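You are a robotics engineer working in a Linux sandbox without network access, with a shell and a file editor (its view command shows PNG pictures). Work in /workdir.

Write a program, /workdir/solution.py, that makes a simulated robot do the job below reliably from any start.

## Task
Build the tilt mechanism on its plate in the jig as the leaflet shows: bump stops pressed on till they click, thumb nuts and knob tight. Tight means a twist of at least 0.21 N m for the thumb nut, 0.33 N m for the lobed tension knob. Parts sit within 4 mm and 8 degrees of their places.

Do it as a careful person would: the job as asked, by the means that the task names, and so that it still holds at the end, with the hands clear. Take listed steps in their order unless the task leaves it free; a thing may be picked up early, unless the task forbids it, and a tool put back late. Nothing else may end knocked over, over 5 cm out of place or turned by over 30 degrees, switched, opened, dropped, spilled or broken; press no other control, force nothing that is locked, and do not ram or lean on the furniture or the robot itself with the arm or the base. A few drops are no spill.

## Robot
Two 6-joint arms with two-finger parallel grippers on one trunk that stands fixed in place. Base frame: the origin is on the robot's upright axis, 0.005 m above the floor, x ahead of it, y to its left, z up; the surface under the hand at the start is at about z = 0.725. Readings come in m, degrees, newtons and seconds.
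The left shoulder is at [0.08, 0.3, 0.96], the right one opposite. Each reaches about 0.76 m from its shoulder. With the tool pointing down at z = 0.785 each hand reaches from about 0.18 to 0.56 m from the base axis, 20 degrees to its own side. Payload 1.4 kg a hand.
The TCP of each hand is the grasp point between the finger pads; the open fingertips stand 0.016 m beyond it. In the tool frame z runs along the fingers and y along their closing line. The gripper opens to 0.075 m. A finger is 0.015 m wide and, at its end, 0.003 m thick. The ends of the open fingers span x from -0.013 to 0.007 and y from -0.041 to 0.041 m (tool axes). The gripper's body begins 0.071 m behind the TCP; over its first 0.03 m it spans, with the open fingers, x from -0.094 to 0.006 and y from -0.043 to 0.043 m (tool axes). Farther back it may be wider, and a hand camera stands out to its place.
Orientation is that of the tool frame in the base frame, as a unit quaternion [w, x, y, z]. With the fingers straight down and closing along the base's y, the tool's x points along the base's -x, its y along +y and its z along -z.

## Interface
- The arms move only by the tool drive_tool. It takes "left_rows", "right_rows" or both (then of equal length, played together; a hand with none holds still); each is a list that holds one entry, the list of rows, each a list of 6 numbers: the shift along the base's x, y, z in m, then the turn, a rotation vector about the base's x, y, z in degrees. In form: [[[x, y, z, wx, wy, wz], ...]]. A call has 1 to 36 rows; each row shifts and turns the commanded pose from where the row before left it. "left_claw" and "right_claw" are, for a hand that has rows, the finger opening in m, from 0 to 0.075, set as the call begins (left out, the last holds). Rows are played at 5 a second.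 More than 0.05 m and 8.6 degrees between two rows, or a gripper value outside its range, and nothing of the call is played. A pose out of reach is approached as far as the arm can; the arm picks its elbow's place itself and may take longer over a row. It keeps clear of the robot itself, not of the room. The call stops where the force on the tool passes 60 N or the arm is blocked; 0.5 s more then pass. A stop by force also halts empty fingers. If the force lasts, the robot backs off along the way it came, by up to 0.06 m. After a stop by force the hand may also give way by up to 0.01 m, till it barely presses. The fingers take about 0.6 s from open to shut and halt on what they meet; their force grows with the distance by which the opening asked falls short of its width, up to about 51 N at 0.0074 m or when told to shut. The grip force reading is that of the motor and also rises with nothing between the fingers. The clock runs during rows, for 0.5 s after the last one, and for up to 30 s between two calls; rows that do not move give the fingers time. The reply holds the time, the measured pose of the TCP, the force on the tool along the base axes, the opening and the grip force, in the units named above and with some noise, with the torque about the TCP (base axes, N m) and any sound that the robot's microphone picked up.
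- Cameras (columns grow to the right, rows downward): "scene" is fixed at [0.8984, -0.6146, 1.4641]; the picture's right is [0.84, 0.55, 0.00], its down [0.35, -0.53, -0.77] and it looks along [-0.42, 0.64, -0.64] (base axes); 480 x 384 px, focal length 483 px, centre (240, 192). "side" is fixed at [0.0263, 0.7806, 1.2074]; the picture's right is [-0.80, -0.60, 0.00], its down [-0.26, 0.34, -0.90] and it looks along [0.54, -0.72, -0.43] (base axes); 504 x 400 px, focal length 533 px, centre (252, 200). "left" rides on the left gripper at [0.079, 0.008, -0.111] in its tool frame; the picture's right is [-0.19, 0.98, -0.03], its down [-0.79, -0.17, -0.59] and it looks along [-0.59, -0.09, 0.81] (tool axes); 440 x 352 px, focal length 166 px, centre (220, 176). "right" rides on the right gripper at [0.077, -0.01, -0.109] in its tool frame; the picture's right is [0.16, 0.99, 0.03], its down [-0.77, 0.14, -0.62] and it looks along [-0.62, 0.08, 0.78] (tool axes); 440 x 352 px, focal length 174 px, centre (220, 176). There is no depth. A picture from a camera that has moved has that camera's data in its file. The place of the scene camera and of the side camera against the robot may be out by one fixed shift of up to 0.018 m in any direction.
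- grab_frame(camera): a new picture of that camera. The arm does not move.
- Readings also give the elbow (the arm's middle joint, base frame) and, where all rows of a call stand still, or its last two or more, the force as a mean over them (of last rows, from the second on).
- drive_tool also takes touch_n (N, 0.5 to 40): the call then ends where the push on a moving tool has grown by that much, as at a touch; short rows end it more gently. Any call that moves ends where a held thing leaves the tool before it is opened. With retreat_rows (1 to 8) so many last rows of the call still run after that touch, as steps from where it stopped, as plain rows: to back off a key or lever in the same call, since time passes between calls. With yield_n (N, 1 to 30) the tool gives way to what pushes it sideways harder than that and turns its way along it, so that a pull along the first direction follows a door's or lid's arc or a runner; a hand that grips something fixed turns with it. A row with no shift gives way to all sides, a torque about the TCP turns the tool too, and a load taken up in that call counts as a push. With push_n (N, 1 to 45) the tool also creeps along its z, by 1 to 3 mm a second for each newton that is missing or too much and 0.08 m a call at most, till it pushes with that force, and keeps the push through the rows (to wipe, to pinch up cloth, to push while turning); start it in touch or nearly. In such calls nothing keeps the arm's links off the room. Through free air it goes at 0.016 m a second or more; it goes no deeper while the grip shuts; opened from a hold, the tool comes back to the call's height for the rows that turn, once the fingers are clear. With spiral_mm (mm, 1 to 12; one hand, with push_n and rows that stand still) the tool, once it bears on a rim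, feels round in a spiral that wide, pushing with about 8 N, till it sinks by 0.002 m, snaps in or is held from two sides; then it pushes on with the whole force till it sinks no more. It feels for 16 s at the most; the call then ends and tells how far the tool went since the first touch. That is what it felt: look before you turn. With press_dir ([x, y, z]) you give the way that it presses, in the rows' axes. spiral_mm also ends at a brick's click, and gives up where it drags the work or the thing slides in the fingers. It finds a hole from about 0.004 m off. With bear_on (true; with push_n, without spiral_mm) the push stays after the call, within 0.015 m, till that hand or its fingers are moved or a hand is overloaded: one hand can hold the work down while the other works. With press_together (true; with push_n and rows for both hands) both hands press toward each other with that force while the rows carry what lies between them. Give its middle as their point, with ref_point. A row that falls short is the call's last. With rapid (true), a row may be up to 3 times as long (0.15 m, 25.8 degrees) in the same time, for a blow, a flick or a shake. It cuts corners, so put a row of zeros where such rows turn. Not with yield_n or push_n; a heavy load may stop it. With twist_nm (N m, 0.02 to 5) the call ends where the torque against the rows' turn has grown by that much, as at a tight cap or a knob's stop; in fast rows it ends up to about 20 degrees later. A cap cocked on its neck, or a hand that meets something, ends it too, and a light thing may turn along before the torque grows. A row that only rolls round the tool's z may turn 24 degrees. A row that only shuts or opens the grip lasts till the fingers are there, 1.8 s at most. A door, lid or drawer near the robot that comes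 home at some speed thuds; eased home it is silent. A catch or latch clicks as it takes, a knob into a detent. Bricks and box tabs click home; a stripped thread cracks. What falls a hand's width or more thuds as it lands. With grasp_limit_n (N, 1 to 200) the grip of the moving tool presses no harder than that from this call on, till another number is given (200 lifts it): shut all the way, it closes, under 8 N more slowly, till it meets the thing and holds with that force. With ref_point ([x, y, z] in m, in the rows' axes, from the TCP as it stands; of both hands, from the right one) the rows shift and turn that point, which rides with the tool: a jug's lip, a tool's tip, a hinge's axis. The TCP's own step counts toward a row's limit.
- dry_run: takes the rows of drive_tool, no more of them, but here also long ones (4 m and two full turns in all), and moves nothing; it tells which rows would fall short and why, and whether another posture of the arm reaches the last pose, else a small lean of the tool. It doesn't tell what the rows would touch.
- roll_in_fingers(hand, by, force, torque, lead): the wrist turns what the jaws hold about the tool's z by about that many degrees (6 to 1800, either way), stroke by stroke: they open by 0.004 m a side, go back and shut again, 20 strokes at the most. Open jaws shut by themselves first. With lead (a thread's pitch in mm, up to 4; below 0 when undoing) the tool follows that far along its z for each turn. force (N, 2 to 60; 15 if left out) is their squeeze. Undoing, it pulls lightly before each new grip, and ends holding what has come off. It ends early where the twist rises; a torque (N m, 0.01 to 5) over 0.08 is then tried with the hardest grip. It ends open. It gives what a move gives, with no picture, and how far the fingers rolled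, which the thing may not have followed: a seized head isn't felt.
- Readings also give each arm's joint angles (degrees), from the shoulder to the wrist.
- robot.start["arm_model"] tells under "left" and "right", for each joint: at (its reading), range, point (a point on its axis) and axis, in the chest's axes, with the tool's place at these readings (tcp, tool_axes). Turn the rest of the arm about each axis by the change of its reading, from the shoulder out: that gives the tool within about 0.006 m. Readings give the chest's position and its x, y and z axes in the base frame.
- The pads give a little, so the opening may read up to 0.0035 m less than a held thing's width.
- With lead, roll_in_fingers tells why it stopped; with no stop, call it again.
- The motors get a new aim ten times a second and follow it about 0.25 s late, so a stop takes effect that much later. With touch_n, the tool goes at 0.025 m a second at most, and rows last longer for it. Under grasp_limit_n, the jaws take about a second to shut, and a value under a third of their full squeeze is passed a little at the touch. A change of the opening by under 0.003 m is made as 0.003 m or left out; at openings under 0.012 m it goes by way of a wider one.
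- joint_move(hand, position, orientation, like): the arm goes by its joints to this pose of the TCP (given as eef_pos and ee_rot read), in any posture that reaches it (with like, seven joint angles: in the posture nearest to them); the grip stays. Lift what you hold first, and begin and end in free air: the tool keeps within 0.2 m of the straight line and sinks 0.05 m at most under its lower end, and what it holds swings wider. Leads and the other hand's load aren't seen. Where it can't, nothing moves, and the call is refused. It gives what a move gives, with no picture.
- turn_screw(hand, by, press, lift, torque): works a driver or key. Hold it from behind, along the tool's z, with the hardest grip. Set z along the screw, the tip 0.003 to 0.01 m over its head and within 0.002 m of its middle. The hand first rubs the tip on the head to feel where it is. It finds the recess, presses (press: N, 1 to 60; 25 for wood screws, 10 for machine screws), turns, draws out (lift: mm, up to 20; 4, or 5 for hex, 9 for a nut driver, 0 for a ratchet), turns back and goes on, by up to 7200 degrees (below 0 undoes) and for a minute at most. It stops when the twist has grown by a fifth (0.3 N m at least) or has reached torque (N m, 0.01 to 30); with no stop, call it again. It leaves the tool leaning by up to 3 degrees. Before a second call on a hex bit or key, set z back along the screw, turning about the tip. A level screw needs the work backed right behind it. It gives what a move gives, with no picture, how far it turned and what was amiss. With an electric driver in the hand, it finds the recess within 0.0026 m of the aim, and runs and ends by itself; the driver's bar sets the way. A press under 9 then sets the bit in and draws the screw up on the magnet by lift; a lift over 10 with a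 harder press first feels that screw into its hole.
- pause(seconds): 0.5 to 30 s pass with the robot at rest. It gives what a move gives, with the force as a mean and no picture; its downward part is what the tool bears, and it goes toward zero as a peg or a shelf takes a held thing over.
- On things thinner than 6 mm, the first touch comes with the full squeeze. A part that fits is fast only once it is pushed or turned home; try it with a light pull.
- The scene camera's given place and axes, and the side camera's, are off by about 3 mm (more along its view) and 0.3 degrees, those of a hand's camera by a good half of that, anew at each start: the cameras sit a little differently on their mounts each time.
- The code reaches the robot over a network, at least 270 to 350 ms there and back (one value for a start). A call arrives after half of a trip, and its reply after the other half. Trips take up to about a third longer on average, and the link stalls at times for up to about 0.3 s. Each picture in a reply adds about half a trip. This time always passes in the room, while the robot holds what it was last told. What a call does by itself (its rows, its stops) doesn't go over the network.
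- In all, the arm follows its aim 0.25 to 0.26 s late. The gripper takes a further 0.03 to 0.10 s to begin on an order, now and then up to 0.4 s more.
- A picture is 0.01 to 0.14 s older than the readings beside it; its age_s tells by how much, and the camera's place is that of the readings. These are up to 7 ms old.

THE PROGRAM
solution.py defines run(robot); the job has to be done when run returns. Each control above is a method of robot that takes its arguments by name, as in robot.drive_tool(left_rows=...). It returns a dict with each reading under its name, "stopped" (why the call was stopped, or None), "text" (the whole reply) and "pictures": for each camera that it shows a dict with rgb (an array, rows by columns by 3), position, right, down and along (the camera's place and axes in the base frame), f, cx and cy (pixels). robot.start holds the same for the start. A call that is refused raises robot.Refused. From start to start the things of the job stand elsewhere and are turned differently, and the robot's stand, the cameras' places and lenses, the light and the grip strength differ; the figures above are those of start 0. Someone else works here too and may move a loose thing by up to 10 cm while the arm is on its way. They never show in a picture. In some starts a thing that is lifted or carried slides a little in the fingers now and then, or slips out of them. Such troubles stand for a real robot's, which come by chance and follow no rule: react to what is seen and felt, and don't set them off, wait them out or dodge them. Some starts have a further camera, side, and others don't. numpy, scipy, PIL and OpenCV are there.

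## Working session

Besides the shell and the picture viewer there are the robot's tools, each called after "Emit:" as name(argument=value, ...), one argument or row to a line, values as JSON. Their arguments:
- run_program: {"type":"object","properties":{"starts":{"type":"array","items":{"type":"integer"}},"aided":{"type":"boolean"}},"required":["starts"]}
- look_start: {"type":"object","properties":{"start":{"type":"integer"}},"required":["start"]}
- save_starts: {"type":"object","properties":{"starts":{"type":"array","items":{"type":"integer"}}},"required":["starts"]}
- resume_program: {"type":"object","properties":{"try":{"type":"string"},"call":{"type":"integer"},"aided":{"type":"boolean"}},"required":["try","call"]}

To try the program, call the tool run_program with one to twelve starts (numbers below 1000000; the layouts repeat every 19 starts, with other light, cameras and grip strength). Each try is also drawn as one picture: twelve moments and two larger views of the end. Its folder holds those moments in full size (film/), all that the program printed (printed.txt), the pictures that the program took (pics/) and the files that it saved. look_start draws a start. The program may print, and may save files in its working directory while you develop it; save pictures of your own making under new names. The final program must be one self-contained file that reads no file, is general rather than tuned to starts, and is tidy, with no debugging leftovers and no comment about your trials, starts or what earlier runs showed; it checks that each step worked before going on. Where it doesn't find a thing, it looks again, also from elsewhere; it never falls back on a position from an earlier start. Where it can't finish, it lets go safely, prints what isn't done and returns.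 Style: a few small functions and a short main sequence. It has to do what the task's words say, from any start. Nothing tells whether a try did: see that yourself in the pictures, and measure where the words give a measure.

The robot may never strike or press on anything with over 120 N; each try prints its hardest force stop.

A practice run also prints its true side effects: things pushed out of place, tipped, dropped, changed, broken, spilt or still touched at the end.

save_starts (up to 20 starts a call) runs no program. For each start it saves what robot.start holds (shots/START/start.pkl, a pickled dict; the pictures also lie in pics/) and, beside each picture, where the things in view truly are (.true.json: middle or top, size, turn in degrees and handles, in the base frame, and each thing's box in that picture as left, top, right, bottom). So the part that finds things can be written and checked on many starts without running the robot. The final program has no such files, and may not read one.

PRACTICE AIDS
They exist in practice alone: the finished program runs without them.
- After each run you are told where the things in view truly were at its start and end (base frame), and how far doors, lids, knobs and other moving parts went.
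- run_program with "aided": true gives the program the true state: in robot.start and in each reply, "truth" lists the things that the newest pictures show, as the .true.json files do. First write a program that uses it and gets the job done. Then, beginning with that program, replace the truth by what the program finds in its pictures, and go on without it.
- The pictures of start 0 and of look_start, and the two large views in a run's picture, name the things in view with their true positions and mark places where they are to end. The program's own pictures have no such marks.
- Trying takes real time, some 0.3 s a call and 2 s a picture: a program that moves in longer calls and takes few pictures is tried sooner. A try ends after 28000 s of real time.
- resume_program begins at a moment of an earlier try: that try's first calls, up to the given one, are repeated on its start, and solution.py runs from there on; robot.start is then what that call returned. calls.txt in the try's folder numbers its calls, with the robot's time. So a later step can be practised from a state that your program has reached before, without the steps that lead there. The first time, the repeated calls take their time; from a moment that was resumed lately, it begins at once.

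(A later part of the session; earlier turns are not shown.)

```bash
cd /workdir && cat src/f_hand.py src/g_plan.py
```

```text
from e_parts import *
# ---------------------------------------------------------------- the hands

FADING = list(np.linspace(1, 0, 7))
LIGHT = 2.5
MOST_DROOP = np.array([0.5, 3, 2.5, 3, 2.5, 1])


def finger_solids(outline, gap):
    """A piece of both fingers, from its corners' x and z in the tool's frame and the thickness there."""
    x, z, thickness = np.array(outline, float).T
    finger = np.array([np.c_[x, 0 * x + gap / 2, z], np.c_[x, thickness + gap / 2, z]])
    return [finger, (finger * [1, -1, 1])[::-1]]


def fingers_shown(gap):
    """The fingers' ends as the hand's camera sees them, then their roots."""
    return (finger_solids([(6, -25, 10.3), (-35.6, -25, 10.3), (-6.7, 15, 2.4), (6, 15, 2.4)], gap + 0.7)
            + finger_solids([(6, -70, 32), (-100, -70, 26), (-100, -52, 26), (-40, -22, 10), (6, -22, 10)], gap))


def skin(solid, pitch):
    """Points all over a solid with four corners to a ring."""
    counts = [int(norm(np.diff(solid.reshape(2, 4, 3)[:, [0, 1, 3, 2]].reshape(2, 2, 2, 3), axis=k), axis=-1).max() / pitch) + 2
              for k in range(3)]
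    shares = np.stack(np.meshgrid(*[np.linspace(0, 1, count) for count in counts]), -1).reshape(-1, 3)
    a, b, c = shares[((shares == 0) | (shares == 1)).any(1)].T
    return np.einsum("in,jn,ijk->nk", [1 - a, a], [(1 - b) * (1 - c), (1 - b) * c, b * c, b * (1 - c)], solid)


def hand_points(gap, mount):
    """Points on the fingertips, and on the rest of the gripper and its camera, in the tool's frame."""
    tips = finger_solids([(6, -8, 7.5), (-29, -8, 7.5), (-6.5, 16, 3), (6, 16, 3)], gap)
    rest = (finger_solids([(6, -25, 11), (-45, -25, 11), (-29, -8, 7.5), (6, -8, 7.5)], gap)
            + finger_solids([(6, -62, 24), (-70, -44, 16), (-45, -25, 11), (6, -25, 11)], gap)
            + finger_solids([(-60, -66, 16), (-97, -66, 16), (-97, -54, 16), (-70, -44, 16)], gap)
            + [block((-94, 6), (-44, 44), (-76, -70)), block((0, 75), (-9, 9), (-113, -106)), block((-76, -12), (-32, 32), (-200, -76)),
               carry(mount, block((-12, 12), (-12, 12), (-12, 12)))])
    return np.concatenate([skin(s, 4) for s in tips]), np.concatenate([skin(s, 8 if s[..., 2].min() > -150 else 25) for s in rest])


def tremble(levels):
    """Leads for the joints that swing to and fro from row to row."""
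    return np.outer(np.multiply(levels, (-1.0) ** np.arange(len(levels))), STICTION)


class Hand:
    """One arm with its gripper and camera; it takes and gives poses in the jig's frame.

    The aim is the reading that is wanted, the order what the motors are told so that the soft joints get there.
    """

    def __init__(self, robot, belief, side):
        self.robot, self.belief, self.side = robot, belief, side
        self.reading = None
        self.take(robot.start)
        self.aim = self.order = self.reading
        self.droop, self.droop_doubt, self.heard = np.zeros(6), 1, ""
        self.mount = inv(self.reading) @ camera_pose(robot.start["pictures"][side])
        self.part, self.hold, self.white, self.parked, self.outlines = None, None, None, False, {}

    def take(self, reply):
        before, self.reply = self.reading, reply
        w, x, y, z = self.read("ee_rot")
        self.reading = shift(1000 * self.read("eef_pos"))
        self.reading[:3, :3] = Rotation.from_quat([x, y, z, w]).as_matrix()
        if before is not None:
            self.belief.moved(self.side, joint_angles(self.side, self.reading) - joint_angles(self.side, before))

    def read(self, name):
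        return np.array(self.reply[f"{self.side}_{name}"])

    @property
    def pose(self):
        return self.belief.tool(self.side, self.reading)

    @property
    def shoulder(self):
        return place_of(self.belief.to_jig(shift(SHOULDER[self.side])))

    @property
    def gap(self):
        return 1000 * self.read("gripper_width") / self.belief.size

    def angles(self, poses):
        """The joint angles that reach these poses, near enough for planning."""
        return joint_angles(self.side, self.belief.to_base(poses)) - self.belief.errors(self.side)[1]

    def slack(self, poses):
        """How many degrees the joint that is nearest its limit has left."""
        angles = self.angles(poses)
        return np.minimum(angles - JOINT_LOW, JOINT_HIGH - angles).min(-1)

    def points(self, gap):
        gap = round(gap * self.belief.size)
        if gap not in self.outlines:
            self.outlines[gap] = hand_points(gap, self.mount)
        return [points / self.belief.size for points in self.outlines[gap]]

    def path(self, poses, speed):
        """The aims, row by row, that lead to these poses one after the other."""
        path = [self.aim]
        for pose in poses:
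            path += paced(line(self.side, path[-1], self.belief.reading(self.side, pose)), speed)
        return path[1:] or path

    def follow(self, path, lead=0, gap=None, **options):
        """Play a path of aims, with the joints led on by so much more; tells whether it got through."""
        if gap is not None:
            options[f"{self.side}_claw"] = float(np.clip(gap * self.belief.size / 1000, 0, 0.075))
        angles = joint_angles(self.side, np.array(path))
        self.droop_doubt = min(self.droop_doubt + 0.03 + np.ptp(angles, axis=0).max() / 60, 2)
        angles = np.clip(angles + self.droop + lead, JOINT_LOW, JOINT_HIGH)
        orders = np.array([self.order] + [link_poses(self.side, row)[-1] for row in angles])
        rows = step_between(orders[:-1], orders[1:]) * [1e-3, 1e-3, 1e-3, 1, 1, 1]
        pieces = np.maximum(norm(rows[:, :3], axis=1) / 0.049, norm(rows[:, 3:], axis=1) / 8.5).astype(int) + 1
        rows = np.repeat(rows / pieces[:, None], pieces, axis=0)
        self.aim, self.order = path[-1], orders[-1]
        for first in range(0, len(rows), 36):
            options[f"{self.side}_rows"] = [rows[first:first + 36].tolist()]
            self.take(self.robot.drive_tool(**options))
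            self.heard += str(self.reply.get("heard") or "")
            if self.reply["stopped"] or "out of reach" in self.reply["text"]:
                self.aim = self.order = self.reading
                return False
        return True

    def go(self, *poses, speed=200, rest=0, gap=None):
        """Aim at these poses one after the other; the soft arm presses lightly on what holds it back."""
        path = self.path(poses, speed)
        return self.follow(path + path[-1:] * rest, gap=gap)

    def glide(self, path, gap=None):
        """Follow a path through free air, shake the joints loose at its end, and learn how far they droop."""
        through = self.follow(path + path[-1:] * 6, tremble([0] * (len(path) - 1) + FADING), gap)
        gain = self.droop_doubt = self.droop_doubt / (1 + self.droop_doubt)
        miss = joint_angles(self.side, self.aim) - joint_angles(self.side, self.reading)
        self.droop = np.clip(self.droop + gain * miss, -MOST_DROOP, MOST_DROOP)
        return through

    def move(self, *poses, speed=80, gap=None):
        return self.glide(self.path(poses, speed), gap)

    def home_in(self, goal, within=1.0, tries=3):
        """Move to a pose again and again till the arm comes to rest close to it."""
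        for _ in range(tries):
            self.move(goal)
            miss = norm(step_between(self.pose, goal) * [1, 1, 0.6, 0.4, 0.4, 0.4])
            if miss < within:
                break
            self.droop_doubt += miss > 2.5

    def land(self, pose, speed=12):
        """Go slowly toward a pose, trembling so that no joint sticks."""
        path = self.path([pose], speed)
        return self.follow(path + path[-1:] * 3, tremble([0.8] * len(path) + FADING[2::2]))

    def bearing(self, path, forces):
        """The leads for the joints that make the tool press straight down with these forces along a path."""
        return np.reshape(forces, (-1, 1)) * [pressing(self.side, angles) for angles in joint_angles(self.side, np.array(path))]

    def press(self, force, radius=0, shake=1.0):
        """Bear down lightly, rub once round the aim if a radius is given, and press for a moment; the light push stays on."""
        ring = list(shift(loft(circle(16), (2 * radius, 0))[0]) @ self.aim) if radius else []
        ramp = list(np.linspace(LIGHT, force, int(force / 4) + 1))
        forces = [LIGHT] * len(ring) + ramp + [force] * 3 + ramp[::-1]
        path = ring + [self.aim] * (len(forces) - len(ring))
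        return self.follow(path, self.bearing(path, forces) + tremble([shake] * (len(path) - 1) + [0]))

    def find_fingers(self, picture, mount):
        shape = Shape(fingers_shown(self.gap * self.belief.size)[:2])
        shape.sharp[:], shape.length[shape.points[:, 2] < -20] = False, 0
        view = View(picture, scaled(self.belief.seat(self.side, mount), self.belief.size))
        pose, weight, agree = fit_shape(shape, np.eye(4), [view], np.diag([3, 3, 3, .01, .01, .01]) ** 2, (6, 4, 3, 2, 1.5))
        if agree > 0.6:
            self.belief.learn_seat(self.side, mount, place_of(pose), weight[:3, :3] / 4)

    def look(self, clutter):
        """Take a picture and learn from the open fingers in it, and from the jig where the clutter leaves it free."""
        picture = self.robot.grab_frame(camera=self.side)["pictures"][self.side]
        belief, mount = self.belief, inv(self.reading) @ camera_pose(picture)
        if self.gap > 65:
            self.find_fingers(picture, mount)
        pose, slope = belief.expect(self.side, self.reading, mount)
        fingers = [carry(self.pose, solid / belief.size) for solid in fingers_shown(self.gap * belief.size)]
        view = View(picture, pose).without(fingers)
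        seen, cover = view.without(clutter), slope @ belief.cover @ slope.T
        weight, view.agree = track_jig(seen, cover + slope[:, :4] @ np.diag([4, 4, 0, 0.3]) @ slope[:, :4].T)
        miss = view.miss = step_between(pose, seen.pose)
        if view.agree >= 25:
            if miss @ inv(np.eye(6) + weight @ cover) @ weight @ miss > 40:
                belief.doubt_jig(norm(miss[:2]))
            belief.learn(self.side, self.reading, mount, seen.pose, weight)
        view.hand, view.pose = self, self.pose @ belief.seat(self.side, mount)
        return view
from f_hand import *
# ---------------------------------------------------------------- choosing how to move a part

PAD = 8 * Z
LEANS, HEADINGS = np.r_[-40:44:4., 44:66:2.], np.arange(-180, 180, 12.)
ATTITUDES = tool_pose(0 * Z, *np.meshgrid(HEADINGS, LEANS)).reshape(-1, 4, 4)
Way = namedtuple("Way", "cost hand grasp width hold goal", defaults=[np.inf] + [None] * 5)
# How far the closing fingers swivel a part, and how far their pads sit off its middle; a set is used if those before give no way.
ROUGHNESS = [[(0, 0)], [(0, -4), (0, 4), (-20, 0), (20, 0)], [(angle, offset) for angle in (0, -20, 20, -38, 38) for offset in (-8, -4, 0, 6)]]


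def cheapest(ways):
    return min(ways, key=lambda way: way.cost, default=Way())


def lean_of(tool):
    return 180 - tilt_of(tool)


def grasps(kind, pose):
    """For each grip the tool poses round a part, and the width that they meet."""
    for line, point, width in kind.grips:
        axis, headings, slant = pose[:3, :3] @ (Z if line is None else line), HEADINGS, np.eye(4)
        if line is None and abs(axis[2]) < 0.99:
            headings = heading_of(axis) + np.array([0, 180])
        elif line is not None:
            headings, slant = heading_of(axis) + np.array([90, -90]), turn(unit(np.cross(axis, Z)), np.degrees(np.arcsin(axis[2].clip(-1, 1))))
        if tilt_of(slant) < 40:
            tools = tool_pose(0 * Z, *np.meshgrid(headings, LEANS)).reshape(-1, 4, 4)
            yield shift(carry(pose, point)) @ slant @ tools @ shift(-PAD), width


def strain(hand, tools):
    """What speaks against these tool poses for the arm; infinite where they or the room above them are out of reach."""
    slack, elbow = np.minimum(hand.slack(tools), hand.slack(raised(tools, 40)) + 2), hand.angles(tools)[..., 2]
    return np.where(slack < 4, np.inf, np.maximum(25 - slack, 0) ** 2 / 200 + np.maximum(65 - elbow, 0) ** 2 / 700)


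def clearance(hand, ground, tools, gap):
    """How far the hand could sink from these poses, and a cost for things that stand close by."""
    tips, rest = hand.points(gap)
    room = np.minimum(ground.headroom(tools, tips, 1) - 1.5, ground.headroom(tools, rest, 3) - 2)
    near = [ground.headroom(tools, points, margin) - np.minimum(room, 0) for points, margin in ((tips, 4), (rest, 9))]
    return room, np.clip(-near[0] / 3, 0, 1.5) + np.clip(-near[1] / 5, 0, 1.5)


def opening(hand, ground, tool, width):
    """The widest useful opening of the fingers for which there is room at this pose."""
    gaps = width + np.array([24, 18, 12, 8])
    rooms, crowds = np.array([clearance(hand, ground, tool, gap) for gap in gaps]).T
    return gaps[np.argmin(crowds + np.maximum(-rooms, 0) + np.arange(4) / 4)]


def picks(hand, ground, kind, pose, offset):
    """The ways in which a hand can take a part; the pads sit off the middle by the offset."""
    ways = []
    for tools, width in grasps(kind, pose):
        tools = shift(offset * np.cross(tools[:, :3, 1], Z)) @ tools
        costs = strain(hand, tools) + (lean_of(tools) / 40) ** 2
        tools, costs = tools[costs < np.inf], costs[costs < np.inf]
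        room, crowd = clearance(hand, ground, tools, width + 10)
        lifts = np.maximum(-room, 0)
        bites = np.abs(tools[:, 2, :3]) @ [6, 0, 8] - lifts
        ways += [Way(cost, hand, tool, width, inv(tool) @ pose)
                 for cost, tool in zip((costs + crowd + lifts / 5)[bites > 3], raised(tools, lifts)[bites > 3])]
    return ways


def placing(way, ground, goals, costs, bound):
    """The way with the best of these goals for its part; none if it costs over the bound."""
    tools, best = goals @ inv(way.hold), Way(bound)
    costs = way.cost + costs + strain(way.hand, tools) + (lean_of(tools) / 40) ** 2 + np.where(lean_of(tools) > 72, np.inf, 0)
    for some in np.array_split(np.argsort(costs), len(costs) // 60 + 1)[:12]:
        if costs[some[0]] < best.cost:
            rooms, crowds = np.array([clearance(way.hand, ground, tools[some], way.width + more) for more in (0, 8)]).swapaxes(0, 1)
            totals = np.where(rooms.min(0) < -1, np.inf, costs[some] + crowds.mean(0))
            if totals.min() < best.cost:
                best = way._replace(cost=totals.min(), goal=goals[some[totals.argmin()]])
    return best


def best_way(ways, ground, kind, goals_for):
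    """The cheapest of these picks together with a placing; goals_for gives the goals and their costs for a hand and hold."""
    best, tried = Way(), set()
    for way in ways:
        likeness = way.hand, way.width, *(way.hold[:3, 2:] if kind.round else way.hold).round(1).ravel()
        if way.cost < best.cost and likeness not in tried:
            tried.add(likeness)
            goals, costs = goals_for(way.hand, way.hold)
            if len(goals):
                best = cheapest([best, placing(way, ground, goals, costs, best.cost)])
    return best


def stroke(hand, ground, seat):
    """The longest run of poses through which the upright tool can turn a threaded part clockwise, by whole lobes if it has any."""
    _, point, width = seat.kind.grips[0]
    place = carry(seat.pose, point + PAD + 3 * Z)
    tools = tool_pose(place, heading_of(place - hand.shoulder) + np.arange(120, -121, -6), np.zeros(41))
    free = (hand.slack(tools) > 5) & (clearance(hand, ground, tools, width + 12)[1] < 1)
    runs = [run[free[run]] for run in np.split(np.arange(41), np.flatnonzero(~free))]
    run = max(runs, key=len)
    return tools[run if seat.kind.round else run[:(len(run) - 1) // 10 * 10 + 1]]


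def onto(seat, ground):
    """Goals on a seat; the tool needs to stand upright and a long stroke to turn a thread, and had better stand so elsewhere."""
    goals, strokes = seat.pose @ seat.kind.twins, {}

    def goals_for(hand, hold):
        leans = lean_of(goals @ inv(hold))
        if seat.kind not in TORQUES:
            return goals, np.where(leans < 40, (leans / 16) ** 2, np.inf)
        if hand not in strokes:
            strokes[hand] = len(stroke(hand, ground, seat))
        return goals, np.where(leans < 9, (leans / 3) ** 2, np.inf) + ((18 / strokes[hand]) ** 4 if strokes[hand] > 9 else np.inf)
    return goals_for


def free_spots(hands, ground, kind):
    """Level places with room for a part, and a cost for the things round them."""
    spots = plan_points(np.arange(-320, 200, 15.), np.arange(-440, 440, 15.), 0).reshape(-1, 3)
    spots[:, 2] = ground.height(spots)
    radius = int(kind.size[:2].max() / 2)
    free = (ground.height(spots, radius + 14) == ground.height(spots, -radius - 8)) & np.isin(spots[:, 2], (0, TABLE))
    ahead = place_of(hands[0].belief.to_base(shift(spots)))[:, 0]
    by_lever = (np.abs(spots[:, 0] - 110) < 55 + radius) & (np.abs(spots[:, 1] - 56) < 35 + radius)
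    spots = spots[free & ~by_lever & (ahead > 250) & (ahead < 560)]
    crowd = sum(np.clip(ground.height(spots, radius + more) - spots[:, 2], 0, 30) / 50 for more in (25, 45))
    return spots, crowd + 3 * (spots[:, 2] < 0)


def ease(hand, ground, places, lean):
    """What speaks against reaching out to these places with the tool at this lean."""
    tools = tool_pose(places + 20 * Z, heading_of(places - hand.shoulder), lean + 0 * places[:, 0])
    return strain(hand, tools) + np.clip(-clearance(hand, ground, tools, 30)[0], 0, 2 + lean / 10)


def aside(kind, spots, spot_costs, outward=None, dead_ends=()):
    """Goals on many of the cheapest spots and a few others.

    The part stands there, or else it lies unlike in the dead ends and with its top against the spot's outward direction.
    """
    some = np.argsort(spot_costs)[np.unique((np.linspace(0, 0.99, 80) ** 2 * len(spots)).astype(int))]
    lying = outward is not None
    ups = (kind.rests[kind.rests[:, 2, 2] < 0.5] if lying else kind.twins)[:, 2, :3]
    ups = np.unique(carry(kind.twins[:len(SPINS)], ups).reshape(-1, 3).round(4), axis=0)

    def goals_for(hand, hold):
        poses = ATTITUDES @ hold
        off = np.degrees(np.arccos((poses[:, 2, :3] @ ups.T).max(1).clip(-1, 1)))
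        off = np.minimum(off, np.abs(tilt_of(poses) - 90)) if lying and kind.round else off
        poses, off = kind.set_down(poses[off < kind.sway]), off[off < kind.sway]
        drops = np.maximum(1 - carry(poses @ inv(hold), np.concatenate(hand.points(20)))[..., 2].min(1), 0)
        poses, costs = raised(poses, drops), 3 * (off / kind.sway) ** 2 + np.where(drops < 1 + 4 * lying, drops / 2, np.inf)
        costs = spot_costs[some, None] + costs + sum(20 * likeness_of(poses, end) for end in dead_ends)
        if lying:
            facing = outward[some] @ poses[:, :3, 2].T
            costs = costs + 8 * (1 - np.abs(facing) if kind.reversible else 1 + facing) + 25 * (tilt_of(poses) > 135)
        return (shift(spots[some])[:, None] @ poses).reshape(-1, 4, 4), costs.ravel()
    return goals_for


def likeness_of(poses, other):
    return np.exp(-np.sum((poses - other)[..., :3, :3] ** 2, (-1, -2)))


def all_picks(hands, ground, part, roughness=ROUGHNESS[0]):
    """The picks of both hands, the best first; those like one that has failed on this part cost more."""
    ways = []
    for angle, offset in roughness:
        pose = shift(part.middle) @ turn(Z, angle) @ shift(-part.middle) @ part.pose
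        for way in sum((picks(hand, ground, part.kind, pose, offset) for hand in hands), []):
            doubt = abs(angle) / 15 + (offset / 4) ** 2 + sum(2.5 * likeness_of(way.grasp, failure) for failure in part.failures)
            ways.append(way._replace(cost=way.cost + doubt))
    return sorted(ways, key=lambda way: way.cost)


def upright_way(hands, rest, part, seat, ways):
    """The best of these picks that ends on the seat, or else where the part stands better; tells also which of the two."""
    direct = best_way(ways, rest, part.kind, onto(seat, rest)) if seat else Way()
    if direct.cost < 6 or part.kind in (COVER, LEVER, PIN) or not ways:
        return direct, True
    spots, costs = free_spots(hands, rest, part.kind)
    at_seat = [best_way(all_picks([hand], rest, Part(part.kind, seat.pose)), rest, part.kind, onto(seat, rest)).cost
               if seat else 0 for hand in hands]
    onward = np.min([ease(hand, rest, spots, 0) + cost for hand, cost in zip(hands, at_seat)], 0) - min(*at_seat, 99)
    standing = best_way(ways, rest, part.kind, aside(part.kind, spots, costs + onward.clip(0, 12)))
    return (direct, True) if direct.cost < standing.cost + 4 + 2 * part.moves else (standing, False)


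def lying_way(hands, rest, part, seat, ways):
    """The best of these picks that lays the part down so that the next move can stand it up."""
    spots, costs = free_spots(hands, rest, part.kind)
    eases = np.array([ease(hand, rest, spots, 48) for hand in hands])
    outward, tried = unit((spots - np.array([hand.shoulder for hand in hands])[eases.argmin(0)]) * [1, 1, 0]), []
    for _ in range(6):
        goals_for = aside(part.kind, spots, costs + 2 * eases.min(0).clip(0, 12), outward, [way.goal for way in tried])
        way = best_way(ways, rest, part.kind, goals_for)
        laid = Part(part.kind, way.goal)
        if not way.hand or upright_way(hands, rest, laid, seat, all_picks(hands, rest, laid))[0].hand:
            return way
        tried.append(way)
    return tried[part.moves % 6]


def plan(hands, rest, part, seat=None):
    """The next move of a part toward its seat, and whether it ends there. With no seat, the part is only to be stood up."""
    for roughness in ROUGHNESS:
        ways = all_picks(hands, rest, part, roughness)
        way, last = upright_way(hands, rest, part, seat, ways)
        if not way.hand and not last:
            way = lying_way(hands, rest, part, seat, ways)
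        if way.hand:
            break
    return way, last
```

```bash
cd /workdir && cat src/h_find.py src/i_bench.py
```

```text
from g_plan import *
# ---------------------------------------------------------------- finding parts in the pictures

CELL, TILE = 3, 24
PALE = (BUSH, SLEEVE, DISC, PIN, LEVER)
EASIEST_FIRST = [LEVER, PIN, COVER, KNOB, DISC, TENSION_SPRING, STOP, NUT, SMALL_SPRING, BUSH, SLEEVE]
RESTING, LEANING = np.diag([3, 3, 0.7, 2, 2, 10]) ** 2, np.diag([3, 3, 3, 10, 10, 10]) ** 2


def grain(view):
    """For each pixel the direction of the edge there as a doubled angle, faint ones fading out, and whether it is free."""
    if not hasattr(view, "grain"):
        smooth = cv2.GaussianBlur(view.rgb, (0, 0), 0.7)
        slope = (cv2.Sobel(smooth, -1, 1, 0) + 1j * cv2.Sobel(smooth, -1, 0, 1)) / 8
        energy = np.sum(np.abs(slope) ** 2, -1)
        doubled = np.sum(slope ** 2, -1) / (energy + 12 + 4 * np.median(energy)) * view.free
        view.grain = np.dstack([127 * doubled.real, 127 * doubled.imag, view.free]).astype(np.int8)
    return view.grain


def edge_scores(shape, poses, shifts, views):
    """How well a shape's edges run along the pictures' edges, from -1 to 1, for each pose with each shift.

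    Edges in the shape's main direction count less, as any straight line would match those.
    """
    total, weight = np.zeros((2, len(poses), len(shifts)))
    for view in views:
        owner, points, normals, length = shape.edges(poses, view)
        local = np.float32((points - place_of(view.pose)) @ view.pose[:3, :3]).T[:, :, None] + np.float32(shifts @ view.pose[:3, :3]).T[:, None]
        pixels = np.float32(view.focal) * local[:2] / np.maximum(local[2], 1) + np.float32(view.centre + 0.5)[:, None, None]
        image = grain(view)
        found = image[pixels[1].clip(0, len(image) - 1).astype(int), pixels[0].clip(0, image.shape[1] - 1).astype(int)]
        shares = np.float32((owner == np.arange(len(poses))[:, None]) * np.minimum(length, 8))
        doubled = (normals @ [1, 1j]) ** 2
        bias = (shares @ doubled / (shares.sum(1) + 1))[owner]
        bias /= np.maximum(np.abs(bias) / 0.3, 1)
        doubled = np.complex64((doubled - bias) / (1 - np.abs(bias) ** 2) / 127)[:, None]
        total += shares @ (found[..., 0] * doubled.real + found[..., 1] * doubled.imag)
        weight += shares @ found[..., 2]
    return total / (weight + 25)


def colours_at(view, pixels):
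    red, green, blue = np.log(sample(cv2.blur(view.rgb, (3, 3)), pixels).clip(3) / view.hand.white).T
    return np.float32(np.c_[red - green, green - blue, np.log(np.exp([red, green, blue]).mean(0))])


def score_of(kind, pose, views):
    """How well the views show a part at this pose; the wrong colour halves the score."""
    inside = carry(pose, 0.25 * kind.middle + 0.75 * kind.shape.points)
    share = sum(kind.coloured(colours_at(view, view.project(inside))).mean() / len(views) for view in views)
    return edge_scores(kind.shape, pose[None], np.zeros((1, 3)), views)[0, 0] * min(0.5 + 1.7 * share, 1)


def settle(kind, pose, views, doubt=RESTING):
    """A guess of a part's pose fitted to the views, with its score."""
    pose = fit_shape(kind.shape, pose, views, doubt, (4, 3, 2, 1.5))[0]
    return score_of(kind, pose, views), pose


def locate(part, views, reach=9):
    """A part's pose and score in new views, near where it was thought to be."""
    kind, poses = part.kind, part.pose[None]
    if kind not in (COVER, *HOMES):
        poses = np.r_[poses, part.rests]
    steps = np.linspace(-reach, reach, 2 * reach // 2 + 1)
    shifts = plan_points(steps, steps, 0).reshape(-1, 3)
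    scores = edge_scores(kind.shape, poses, shifts, views)
    guesses = [part.pose] + [shift(shifts[scores[i].argmax()]) @ poses[i] for i in np.argsort(-scores.max(1))[:3]]
    found = [settle(kind, pose, views) for pose in guesses]
    found = [(score, kind.nearest_twin(pose, part.pose)) for score, pose in found]
    return max(found, key=lambda guess: guess[0] + 0.12 * (abs(guess[1][2, 2] - part.pose[2, 2]) < 0.2) + upright_bonus(guess[1]))


def upright_bonus(pose):
    return 0.06 * (tilt_of(pose) < 10)


def best_views(views, point, ground, count=4):
    """The nearest views in which nothing that is known stands before this point."""
    good = []
    for view in views:
        sight = place_of(view.pose) - point
        ray = point + unit(sight) * np.arange(24, 140, 2.)[:, None]
        if view.depth(point) > 60 and view.shows(view.project(point)) and np.all(ray[:, 2] > ground.height(ray)):
            good.append((norm(sight), view))
    return [view for _, view in sorted(good, key=lambda pair: pair[0])[:count]]


class Search:
    """A search for parts among the cells of a level grid that are marked as open."""

    def __init__(self, views, cells, open_cells):
        self.views, self.cells, self.open, self.seen = views, cells, open_cells, []
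        self.found, self.untried = defaultdict(list), defaultdict(open_cells.copy)
        self.cells[..., 2] = BARE.floor(cells)
        points = self.cells + 6 * Z
        for view in views:
            shown = np.nonzero(view.shows(view.project(points)) & (view.depth(points) > 40))
            pixels = view.project(points[shown])
            edges = grain(view)[..., :2] / np.float32(127)
            cornered = cv2.blur(norm(edges, axis=-1), (15, 15)) - norm(cv2.blur(edges, (15, 15)), axis=-1)
            weights = (200 / norm(points[shown] - place_of(view.pose), axis=-1)) ** 4
            self.seen.append((shown, colours_at(view, pixels), sample(cornered, pixels) > 0.12, np.float32(weights)))

    def likely(self, kind):
        """How much of what the pictures show round each cell looks like this kind, or at least like some small thing."""
        votes, total = np.zeros((2,) + self.cells.shape[:2])
        for shown, colours, cornered, weights in self.seen:
            votes[shown] += weights * np.maximum(kind.coloured(colours) * (cornered if kind in PALE else 1), 0.22 * cornered)
            total[shown] += weights
        window = (int(kind.size.min() / CELL / 2) | 1,) * 2
        likely = cv2.blur(votes / (total + 0.1) * self.open, (31, 31) if kind is COVER else window) * self.open
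        return likely * np.where(self.cells[..., 2] < 0, 0.5, 1) if kind is COVER else likely

    def guesses(self, kind, ground, least):
        """For each patch of likely cells that has not been tried yet the best few ways to lie there, each with its score."""
        likely = self.likely(kind) * (ground.height(self.cells, 2) < self.cells[..., 2] + (16 if kind is COVER else 2))
        least *= {COVER: 1.6 * likely.max(), SMALL_SPRING: 0.5}.get(kind, 1)
        for _ in range(200):
            index = np.unravel_index((likely * self.untried[kind]).argmax(), likely.shape)
            if likely[index] < max(least, 0.15):
                break
            peak = self.cells[index]
            patch = (norm((self.cells - peak)[..., :2], axis=-1) < TILE / 2 + 1) & self.untried[kind]
            shifts, self.untried[kind][patch] = self.cells[patch & (likely > 0.3 * likely[index])] - peak, False
            scores = edge_scores(kind.shape, shift(peak) @ kind.rests, shifts, best_views(self.views, peak + 10 * Z, ground))
            yield [(scores[rest].max(), shift(peak + shifts[scores[rest].argmax()]) @ kind.rests[rest])
                   for rest in np.argsort(-scores.max(1))[:3]]

    def find(self, kind, count, parts, least):
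        """Guesses at the so many parts of a kind that are missing, where they are at least this likely; the best first."""
        ground, found = Ground(solids_of(parts)), self.found[kind]
        if kind in HOMES:
            score, pose = settle(kind, HOMES[kind], best_views(self.views, carry(HOMES[kind], kind.middle), ground))
            found.append((2 * score, pose))
        if not any(kind in HOMES and part.sure for part in apart(kind, found, parts)):
            for patch in sorted(self.guesses(kind, ground, least), key=lambda patch: -patch[0][0])[:2 * count + 4]:
                views = best_views(self.views, carry(patch[0][1], kind.middle), ground)
                found += [settle(kind, pose, views) for _, pose in patch]
        return apart(kind, found, parts)


def apart(kind, found, parts):
    """The fair ones of these scored poses as parts, the best first, without those that overlap the jig or another part."""
    kept = []
    for score, pose in sorted(found, key=lambda guess: -guess[0] - upright_bonus(guess[1])):
        part = Part(kind, pose, score)
        sunk = kind not in HOMES and part.middle[2] < BARE.height(part.middle, -1) + 2
        if score > kind.sure_score / 2 and not sunk and not any(part.overlaps(other) for other in parts + kept):
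            kept.append(part)
    return kept
from h_find import *
# ---------------------------------------------------------------- moving about the bench

# Tool poses for a look round: x and y in the base frame, heading, lean and roll, for the left hand.
STATIONS = [(320, 300, 0, -15, 0), (360, 460, 30, 15, 100), (560, 420, 15, 30, 100), (640, 420, 10, 40, 100),
            (520, 420, 15, 15, 100), (520, 300, 0, 0, 100), (520, 140, -20, 15, 70), (600, 260, -5, 30, 0),
            (600, 100, -20, 30, -100), (480, 100, -25, 0, -100), (280, 140, -35, -15, -70), (320, 180, -25, -15, -35),
            (360, 220, -15, -15, -35)]
PARKING = (270, 430, 30, 0, 0)
BEAM = block((0, 178), (-700, 700), (0, 865))
TABLE_EDGE, WIDE_OPEN, HOVER = 190, 99, 40


class Bench:
    """The hands and the parts as far as they are known; ghosts are parts that turned out not to be there."""

    def __init__(self, robot):
        self.belief, self.parts, self.ghosts, self.failures, self.surveys, self.stale = Belief(), [], [], [], 0, True
        self.hands = [Hand(robot, self.belief, side) for side in ("left", "right")]
        scene = robot.start["pictures"]["scene"]
        found = self.belief.to_base(search_jig(View(scene, self.belief.to_jig(camera_pose(scene))), 200))
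        self.belief.mean[:4] = np.r_[place_of(found), turn_of(found)[2]]
        self.home = None

    def ground(self, *without):
        beam = carry(self.belief.to_jig(np.eye(4)), BEAM / self.belief.size)
        return Ground([beam] + solids_of(part for part in self.parts if part not in without))

    def station(self, hand, x, y, heading, lean, roll, height=135):
        sign = 1 if hand.side == "left" else -1
        pose = tool_pose([x, sign * y, self.belief.mean[2] + height], sign * heading, lean) @ turn(Z, sign * roll)
        return self.belief.to_jig(pose)

    def park(self, hand):
        if not hand.parked:
            self.cross(hand, self.station(hand, *PARKING, height=190))
        hand.parked = True

    def travel(self, hand, goal, gap=None, exact=True):
        """Cross over to a goal, with the other hand out of the way."""
        self.park(self.hands[hand is self.hands[0]])
        hand.parked = False
        if not self.cross(hand, goal, gap, exact) and exact:
            raise Failed(f"the {hand.side} hand did not get through")

    def cross(self, hand, goal, gap=None, exact=False):
        """Go up as far as needed, across, and down to the goal; tells whether the hand got through."""
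        points = np.concatenate(hand.points(min(max(hand.gap, gap or 0), 80)))[::2]
        if hand.part:
            points = np.r_[points, carry(hand.hold, hand.part.kind.shape.points)]
        low = line(hand.side, hand.aim, self.belief.reading(hand.side, goal))
        lifts = 12 - self.ground(hand.part).headroom(np.array([self.belief.tool(hand.side, aim) for aim in low]), points, 14)
        steps_apart = np.abs(np.arange(len(low)) - np.arange(len(low))[:, None])
        high = raised(low, np.max(lifts - 5 * np.maximum(steps_apart - 2, 0), 1).clip(0))
        up, down = (paced(np.array(ends), 150) * int(norm(ends[0] - ends[1]) > 2) for ends in ((low[0], high[0]), (high[-1], low[-1])))
        if up and gap is not None and not hand.follow(up):
            return False
        path = up * (gap is None) + paced(high, 200) + down
        return hand.glide(path[:-1] + [low[-1]], gap) if exact else hand.follow(path, gap=gap)

    def look(self, hand):
        if hand.part:
            hand.part.pose = hand.pose @ hand.hold
        return hand.look(solids_of(part for part in self.parts if part.fitted or part is hand.part))

    def look_round(self, hand):
        """Pictures from all of a hand's stations, which lie a little differently each time."""
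        views, change = [], np.array([-12, -10, 0, 0, 0, 8]) * (self.surveys % 3)
        for station in STATIONS:
            self.travel(hand, self.station(hand, *(np.r_[station, 135] + change)), WIDE_OPEN, exact=False)
            views.append(self.look(hand))
        if hand.white is None:
            table = plan_points(np.arange(-230, -150, 10.), np.arange(-400, 400, 10.), TABLE).reshape(-1, 3)
            hand.white = np.median(np.concatenate([
                sample(view.rgb, view.project(table))[view.shows(view.project(table)) & (view.depth(table) > 30)] for view in views]), 0)
        return views

    def survey(self):
        """Look the whole bench over with both hands, and find the loose parts anew."""
        self.belief.doubt_jig(8)
        views = [view for hand in sorted(self.hands, key=lambda hand: hand.parked) for view in self.look_round(hand)]
        if self.home is None:
            self.home = self.belief.to_base(np.eye(4))
        self.parts = [part for part in self.parts if part.fitted]
        self.search(views)
        self.ghosts, self.surveys, self.stale = [], self.surveys + 1, False

    def lose(self, part, *ghosts):
        self.parts.remove(part)
        self.ghosts, self.stale = self.ghosts + list(ghosts), True

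    def loose(self):
        return [part for part in self.parts if not part.fitted]

    def missing(self, *kinds):
        return sum(seat.kind in kinds for seat in SEATS) - sum(part.kind in kinds for part in self.parts)

    def search(self, views):
        """Find what is missing, in front of the leaflet and on the table: first what is plain, then the rest from close by."""
        cells = plan_points(np.arange(-380, 430, CELL), np.arange(-600, 600, CELL), 0)
        base = carry(self.belief.to_base(np.eye(4)), cells * self.belief.size)
        x, y, _ = np.moveaxis(carry(inv(self.home), base) / self.belief.size, -1, 0)
        search = Search(views, cells, (base[..., 0] > TABLE_EDGE) & (x < np.where(np.abs(y) < 245, 220, 290)) & (np.abs(y) < 530))
        for kind in filter(self.missing, EASIEST_FIRST):
            self.parts += [part for part in self.guesses(search, kind, 0.5) if part.sure][:self.missing(kind)]
        for kind in filter(self.missing, EASIEST_FIRST):
            for part in self.guesses(search, kind, 0.2)[:self.missing(kind) + 3]:
                if self.missing(kind) and (part.sure or self.confirms(part)):
                    self.parts.append(part)

    def guesses(self, search, kind, least):
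        return search.find(kind, self.missing(kind), self.parts + [ghost for ghost in self.ghosts if ghost.kind is kind], least)

    def confirms(self, part):
        """Whether a picture from as close as a hand gets shows this part."""
        ground, ways = self.ground(), []
        backs, leans = np.reshape(np.meshgrid([20, 50, 100, 170], [-20, 0, 20, 40]), (2, -1))
        for hand in self.hands:
            tools = tool_pose(70 * Z - np.outer(backs, X), 0 * leans, leans)
            tools = shift(part.middle) @ turn(Z, heading_of(part.middle - hand.shoulder)) @ tools
            tools = raised(tools, np.maximum(15 - ground.headroom(tools, np.concatenate(hand.points(78)), 14), 0))
            costs = strain(hand, tools) + norm(place_of(tools) - part.middle, axis=1) / 20
            ways.append(Way(costs.min(), hand, tools[costs.argmin()]))
        way = cheapest(ways)
        if way.cost == np.inf:
            return False
        self.travel(way.hand, way.grasp, WIDE_OPEN, exact=False)
        part.score, part.pose = locate(part, [self.look(way.hand)], 5)
        return part.score > 0.75 * part.kind.sure_score and not any(map(part.overlaps, self.parts))
```

```bash
cd /workdir && cat src/j_work.py src/k_fit.py src/l_job.py
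```

```text
from i_bench import *
# ---------------------------------------------------------------- taking and putting down

STUD_HANDLE = Kind("long stud", MIRROR, 0, Shape([drum(8, 0, 99)]), [(None, 62 * Z, 8)], SPINS, [SPINS[:1]])


def feel_hold(bench, hand, lifted=True):
    """Look how the part sits in the fingers; it can slide between the pads, once lifted most of all downward."""
    if hand.gap < 3:
        raise Failed(f"the {hand.part.kind.name} has slipped out")
    view, tool, kind = bench.look(hand).without([LONG_STUD_SOLID]), hand.pose, hand.part.kind
    start, down = tool @ hand.hold, np.r_[-tool[2, :3], 0, 0, 0]
    slides = np.array([x * tool[:3, 0] - z * Z for x in (0, -2, 2, -4, 4) for z in (0, -2, 2, 3.5, 5, 6.5, 8)])
    scores = edge_scores(kind.shape, start[None], slides, [view])[0]
    if scores.max() > scores[0] + 0.15:
        start = shift(slides[scores.argmax()]) @ start
    steps = np.r_[np.diag([0.4, 0.2, 0.3, 0.5, 1.5, 0.5]), [1.5 * down if lifted else np.r_[np.cross(down[:3], Y), 0, 0, 0]]]
    pad = tool @ shift(PAD)
    spread = step_between(start, np.array([pad @ nudge(step) @ inv(pad) @ start for step in steps]))
    hand.hold = inv(tool) @ fit_shape(kind.shape, start, [view], spread.T @ spread)[0]


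def find_under(bench, hand, part):
    """Look for a part under the hand, where it is thought to lie; returns the view."""
    before, view = copy(part), bench.look(hand)
    part.score, part.pose = locate(part, [view])
    if part.score < part.kind.sure_score / 2:
        bench.lose(part, before)
        raise Failed(f"the {part.kind.name} is not where it was")
    if norm(part.middle - before.middle) > 6 or norm(turn_of(part.pose @ inv(before.pose))) > 9:
        raise Failed(f"the {part.kind.name} lies otherwise than thought")
    return view


def take(bench, way, part):
    """Find a part under the hand, take it the planned way and lift it a little."""
    hand, kind, before = way.hand, part.kind, copy(part)
    gap = opening(hand, bench.ground(part), way.grasp, way.width)
    bench.travel(hand, raised(way.grasp, HOVER), gap)
    view = find_under(bench, hand, part)
    grasp = shift((part.middle - before.middle) * [1, 1, 0]) @ way.grasp
    hand.move(raised(grasp, 25), raised(grasp, 6))
    part.pose = kind.nearest_twin(settle(kind, part.pose, [view, bench.look(hand)])[1], before.pose)
    hand.home_in(shift((part.middle - before.middle) * [1, 1, 0]) @ way.grasp, 1.2)
    hand.go(rest=4, gap=0)
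    if not (-9.5 if kind is STOP else -5.5) < hand.gap - way.width < 2.5:
        hand.go(rest=2, gap=gap)
        if len(part.failures) % 3 == 2:
            bench.lose(part, before)
        raise Failed(f"the {kind.name} is not between the fingers")
    hand.part, hand.hold = part, centred(inv(hand.pose) @ part.pose, way.hold, kind)
    feel_hold(bench, hand, lifted=False)
    hand.droop_doubt = 2
    hand.move(raised(hand.pose, 25), speed=50)


def centred(hold, planned, kind):
    """The hold once the pads have drawn the part to their middle and squared it up."""
    pad = carry(inv(planned), PAD)
    line = hold[:3, :3] @ planned[1, :3]
    if kind.round and abs(planned[1, 2]) < 0.5:
        line = unit(Y - hold[1, 2] * hold[:3, 2])
    square = turn(np.degrees(np.cross(line * np.sign(line[1]), Y)))
    at = carry(hold, pad)
    return shift(at * [1, 0, 1]) @ square @ shift(-at) @ hold


def let_go(hand, width):
    """Ease off, open the fingers and rise from the part."""
    if hand.part:
        hand.part.pose, hand.part = hand.pose @ hand.hold, None
    tool = hand.pose
    hand.go(raised(tool, -1), speed=40)
    hand.go(rest=2, gap=width + 8)
    hand.droop_doubt = 2
    hand.land(raised(tool, 25), speed=40)
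    hand.go(raised(tool, HOVER), gap=width + 24)


def set_aside(bench, way):
    """Put the held part down on its spot."""
    hand, part = way.hand, way.hand.part
    bench.travel(hand, raised(way.goal @ inv(hand.hold), 15))
    feel_hold(bench, hand)
    tool = way.goal @ inv(hand.hold)
    hand.home_in(raised(tool, 4), 2)
    hand.go(raised(tool, -2.5), speed=15)
    let_go(hand, way.width)
    rests = np.array([part.kind.nearest_twin(rest, part.pose) for rest in part.rests])
    part.pose = rests[likeness_of(rests, part.pose).argmax()]
    part.score, part.pose = locate(part, [bench.look(hand)])


def put_back(bench, way):
    """Free the hand of a part that could not be fitted; one that has slipped out is to be looked for."""
    hand = way.hand
    if hand.gap > 3 and bench.cross(hand, raised(way.grasp, 15), exact=True):
        hand.go(raised(way.grasp, -1), speed=15)
    else:
        bench.lose(hand.part)
    let_go(hand, way.width)


def drag_jig(bench, way, target, turning):
    """Lead the hand that holds the jig on, in short stages, till the jig is at this pose in the base frame."""
    hand, belief = way.hand, bench.belief
    for _ in range(9):
        step, before = step_between(np.eye(4), belief.to_jig(target)), hand.pose
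        if norm(step[:3]) < 5:
            break
        lead = place_of(belief.tool(hand.side, hand.aim) - before) + step[:3] * min(50 / norm(step[:3]), 1)
        hand.go(stepped(way.grasp, np.r_[lead[:2], 0, 0, 0, step[5].clip(-turning, turning)]), speed=30, rest=2)
        belief.mean[[0, 1, 3]] += step_between(belief.to_base(before), belief.to_base(hand.pose))[[0, 1, 5]]
        belief.doubt_jig(5)
        bench.look(hand)
    hand.go(way.grasp, speed=60)


def slide_jig(bench, places):
    """Take the jig by its cover or long stud and slide it to each x, y and heading; only the cover can turn it."""
    belief = bench.belief
    targets = np.array([shift([x, y, belief.mean[2]]) @ turn(Z, heading) for x, y, heading in places])
    covers = [part for part in bench.parts if part.kind is COVER and part.fitted]
    ways = all_picks(bench.hands, bench.ground(*covers), covers[0] if covers else Part(STUD_HANDLE, shift([*LONG_STUD, 0])))
    way = cheapest(way._replace(cost=way.cost + strain(way.hand, belief.to_jig(targets) @ way.grasp).clip(0, 99).sum()) for way in ways)
    if not way.hand:
        raise Failed("the jig can't be reached")
    bench.travel(way.hand, raised(way.grasp, 50), way.width + 24)
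    bench.look(way.hand)
    way.hand.home_in(way.grasp, 1.5)
    way.hand.go(rest=3, gap=0)
    for target in targets:
        drag_jig(bench, way, target, 8 * len(covers))
    let_go(way.hand, way.width + 16)
    belief.doubt_jig(3)
    bench.look(way.hand)
    bench.stale, bench.failures = True, []
from j_work import *
# ---------------------------------------------------------------- fitting

PECKS = plan_points(np.arange(-4, 4.1, 0.5), np.arange(-4, 4.1, 0.5), 0).reshape(-1, 3)
# The mean of so many readings of the twist has to pass the torque by so much, as the joints' friction shows in them.
TWIST_MARGINS = {1: 0.25, 3: 0.12, 8: 0.06}


def offset_from(hand, goal):
    return place_of(hand.pose @ hand.hold - goal)


def is_down(hand, goal, height):
    """Whether the part is still held, in line with its goal and less than this height over it."""
    offset = offset_from(hand, goal)
    return hand.gap > 3 and norm(offset[:2]) < 4.5 and offset[2] < height


def pecks(bench, hand, seat, goal):
    """Press the held part on the rim of its seat again and again, each time where the way in is most likely to be."""
    odds = 1 / (2 + np.sum(PECKS ** 2, 1)) ** 2
    bench.travel(hand, raised(goal @ inv(hand.hold), seat.rim + 12))
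    for attempt in range(12):
        if attempt % 3 == 0 or hand.gap < 3:
            feel_hold(bench, hand)
        tool = shift(PECKS[odds.argmax()]) @ goal @ inv(hand.hold)
        hand.home_in(raised(tool, seat.rim + 4))
        hand.land(raised(tool, seat.rim - 1.5))
        odds *= 1 - 0.8 * np.exp(-np.sum((PECKS - offset_from(hand, goal))[:, :2] ** 2, 1) / 1.2)
        hand.press(min(seat.force, 6), radius=3 * (attempt % 3))
        yield tool
        hand.go(raised(tool, seat.rim + 9), speed=50)
        bench.belief.doubt_jig(0.25)
    raise Failed(f"the {hand.part.kind.name} does not go on")


def push_down(hand, seat, goal, tool):
    """Lower a part that is over its rim and press it home; tells whether it got there."""
    hand.land(raised(tool, -1.5), speed=30)
    hand.press(seat.force)
    return is_down(hand, goal, min(seat.rim / 2.5, 5))


def swing_cover(bench, hand, seat):
    """Swing the cover round the long stud till its other holes find their studs."""
    hand.land(raised(seat.pose @ inv(hand.hold), 20), speed=30)
    feel_hold(bench, hand)
    for angle in (0, 0.6, -0.6, 0, 1.2, -1.2, 1.8, -1.8):
        tool = shift([*LONG_STUD, 0]) @ turn(Z, angle) @ inv(shift([*LONG_STUD, 0])) @ seat.pose @ inv(hand.hold)
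        hand.land(raised(tool, 18), speed=30)
        hand.land(raised(tool, 10))
        hand.press(seat.force)
        if is_down(hand, seat.pose, 9) and push_down(hand, seat, seat.pose, tool):
            return True
    return False


def slide_on(bench, hand, seat, goal):
    """Get the held part over the rim of its seat and down to its goal."""
    for tool in pecks(bench, hand, seat, goal):
        if seat.force > 6 and not is_down(hand, goal, seat.rim - 2.5):
            hand.press(seat.force)
        if is_down(hand, goal, seat.rim - 2.5):
            if swing_cover(bench, hand, seat) if seat.kind is COVER else push_down(hand, seat, goal, tool):
                return


def press_till_click(hand, forces):
    for force in forces:
        if "snap" not in hand.heard:
            hand.press(force, shake=force < 25)
    return "snap" in hand.heard


def click_home(bench, hand, seat):
    """Press a bump stop that stands on its peg with the shut fingertips till it clicks."""
    top = hand.pose @ shift(carry(inv(hand.pose) @ seat.pose, seat.kind.size * Z) - 16.5 * Z)
    for _ in range(3):
        hand.move(raised(top, 25), gap=0)
        bench.look(hand)
        hand.home_in(raised(top, 4))
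        hand.go(raised(top, -3), speed=10)
        clicked = press_till_click(hand, (35, 45, 53))
        hand.go(raised(top, HOVER), speed=60)
        if clicked:
            return
    raise Failed("the bump stop does not click")


def arc_path(hand, tools):
    return paced(np.array([hand.aim] + [hand.belief.reading(hand.side, tool) for tool in tools]), 60)


def start_thread(bench, hand, seat, tools):
    """Set the held nut or knob on its stud and turn it till it holds against a light pull."""
    goal = seat.pose @ turn(Z, heading_of((tools[0] @ hand.hold)[:3, 0]))
    for tool in pecks(bench, hand, seat, goal):
        arc = tools @ inv(tools[0]) @ raised(tool, offset_from(hand, goal)[2] - 1)
        path = arc_path(hand, arc)
        hand.follow(path, hand.bearing(path, 3))
        hand.land(arc[-1])
        low = offset_from(hand, goal)[2]
        hand.land(raised(arc[-1], 11), speed=25)
        if is_down(hand, goal, low + 4):
            hand.go(raised(arc[-1], 1.5), speed=30)
            hand.part.pose, hand.part = hand.pose @ hand.hold, None
            return
        hand.follow(arc_path(hand, raised(arc[::-1], 11)))


def feels_tight(hand, tools, torque):
    """Turn on in small steps; tells whether the twist stays clearly over this torque."""
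    twists = []
    for tool in tools:
        hand.go(tool)
        twists.append(hand.read("ft_torque")[2])
        if any(sum(twists[-count:]) > count * (torque + margin) for count, margin in TWIST_MARGINS.items()):
            return True
    return False


def tighten(bench, hand, seat, tools):
    """Turn a nut or knob down its thread, stroke by stroke; once it resists, try with a new grip whether it is tight."""
    torque, resists = TORQUES[seat.kind], False
    for _ in range(1200 // len(tools)):
        hand.glide([hand.aim] * 3 + arc_path(hand, tools[::-1]), gap=seat.kind.size[0] + 11)
        bench.look(hand)
        if norm(place_of(hand.pose - tools[0])) > 2:
            hand.home_in(tools[0], 2)
        hand.go(rest=3, gap=0)
        if hand.gap < seat.kind.size[0] / 2:
            break
        if resists and feels_tight(hand, tools[1:9], torque):
            return
        through = hand.follow(arc_path(hand, tools[8 * resists:]), twist_nm=torque + 0.04)
        resists = not through or hand.read("ft_torque")[2] > torque
    let_go(hand, seat.kind.size[0])
    raise Failed(f"the {seat.kind.name} does not get tight")


def insert(bench, way, seat):
    """Put the held part on its seat and make it fast."""
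    hand, part = way.hand, way.hand.part
    hand.heard = ""
    if part.kind in TORQUES:
        tools = stroke(hand, bench.ground(part), seat)
        start_thread(bench, hand, seat, tools)
        tighten(bench, hand, seat, tools)
    else:
        slide_on(bench, hand, seat, way.goal)
    fast = part.kind is not STOP or press_till_click(hand, (15, 22))
    let_go(hand, way.width)
    if not fast:
        click_home(bench, hand, seat)
    part.fitted, part.pose = True, way.goal
    bench.look(hand)
from k_fit import *
# ---------------------------------------------------------------- the job

WORK_PLACE = np.array([398., 0, 0])


def move_part(bench, part, seat=None):
    """Make one move with a part, toward its seat or just to where it can stand; tells whether there was one to try."""
    part.failures = [grasp for grasp in bench.failures if norm(place_of(grasp) - part.middle) < 40]
    way, last = plan(bench.hands, bench.ground(part), part, seat)
    if not way.hand:
        return False
    part.moves += 1
    try:
        take(bench, way, part)
        if last and seat:
            insert(bench, way, seat)
        else:
            set_aside(bench, way)
    except Failed:
        bench.failures.append(way.grasp)
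        if way.hand.part:
            put_back(bench, way)
    return True


def in_lane(part):
    """Whether a part lies on the table between the jig and the robot."""
    return part.middle[0] < -120 and abs(part.middle[1]) < 500


def clear_lane(bench):
    """Lift onto the jig what lies in its way, then stand up what would roll when it is pulled."""
    for _ in range(40):
        while bench.stale or bench.surveys < 2 and bench.missing(*EASIEST_FIRST):
            bench.survey()
        parts = [part for part in bench.loose() if part.moves < 6 and (in_lane(part) or part.kind.round and part.lying)]
        if not any(move_part(bench, part) for part in sorted(parts, key=lambda part: part.lying)):
            return


def draw_jig_near(bench):
    """Pull the jig to where the hands can work upright on it, and ease it off what it may have pushed along."""
    clear_lane(bench)
    pushing = bench.missing(*EASIEST_FIRST) > 0 or any(map(in_lane, bench.parts))
    slide_jig(bench, [WORK_PLACE - 26 * X] * pushing + [WORK_PLACE])


def neighbours(bench, part, distance):
    """The other loose parts that come this close to a part, as seen from above, and are worth another move."""
    def outline(part):
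        return carry(part.pose, part.kind.shape.points)[:, :2]
    return [other for other in bench.loose()
            if other is not part and other.moves < 6 and norm(outline(other)[:, None] - outline(part), axis=-1).min() < distance]


def make_room(bench, part):
    """Move a neighbour of a part that can't be taken; failing that, nudge the part with the jig and look anew."""
    if not any(move_part(bench, other) for other in neighbours(bench, part, 45)):
        bench.ghosts.append(part)
        slide_jig(bench, [WORK_PLACE + 28 * unit(part.middle * [3, 1, 0]), WORK_PLACE])


def fit(bench, seat):
    """Get a part onto its seat, in as many moves as it takes."""
    last_survey = bench.surveys + 5
    for _ in range(16):
        if bench.stale and bench.surveys < last_survey:
            bench.survey()
        parts = sorted((part for part in bench.loose() if part.kind is seat.kind), key=lambda part: norm(part.middle - place_of(seat.pose)))
        in_way = [part for part in neighbours(bench, Part(seat.kind, seat.pose), 8) if part not in parts]
        if not parts:
            bench.stale = True
        elif not any(move_part(bench, part) for part in in_way) and not any(move_part(bench, part, seat) for part in parts):
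            make_room(bench, parts[0])
        if any(part.fitted for part in parts):
            return
    raise Failed(f"a {seat.kind.name} could not be fitted")


def assemble(bench):
    draw_jig_near(bench)
    for seat in SEATS:
        fit(bench, seat)


def return_jig(bench):
    """Push the jig back to where it lay, stopping a little short of the leaflet."""
    slide_jig(bench, [(bench.home[0, 3] - 18, bench.home[1, 3], turn_of(bench.home)[2])])


def clear_hands(bench):
    for hand in bench.hands:
        bench.park(hand)


def run(robot):
    bench = Bench(robot)
    for step in (assemble, return_jig, clear_hands):
        try:
            step(bench)
        except (Failed, robot.Refused) as reason:
            print(f"Not done: {reason}.")
    for seat in SEATS[sum(part.fitted for part in bench.parts):]:
        print(f"Not fitted: a {seat.kind.name}.")
```

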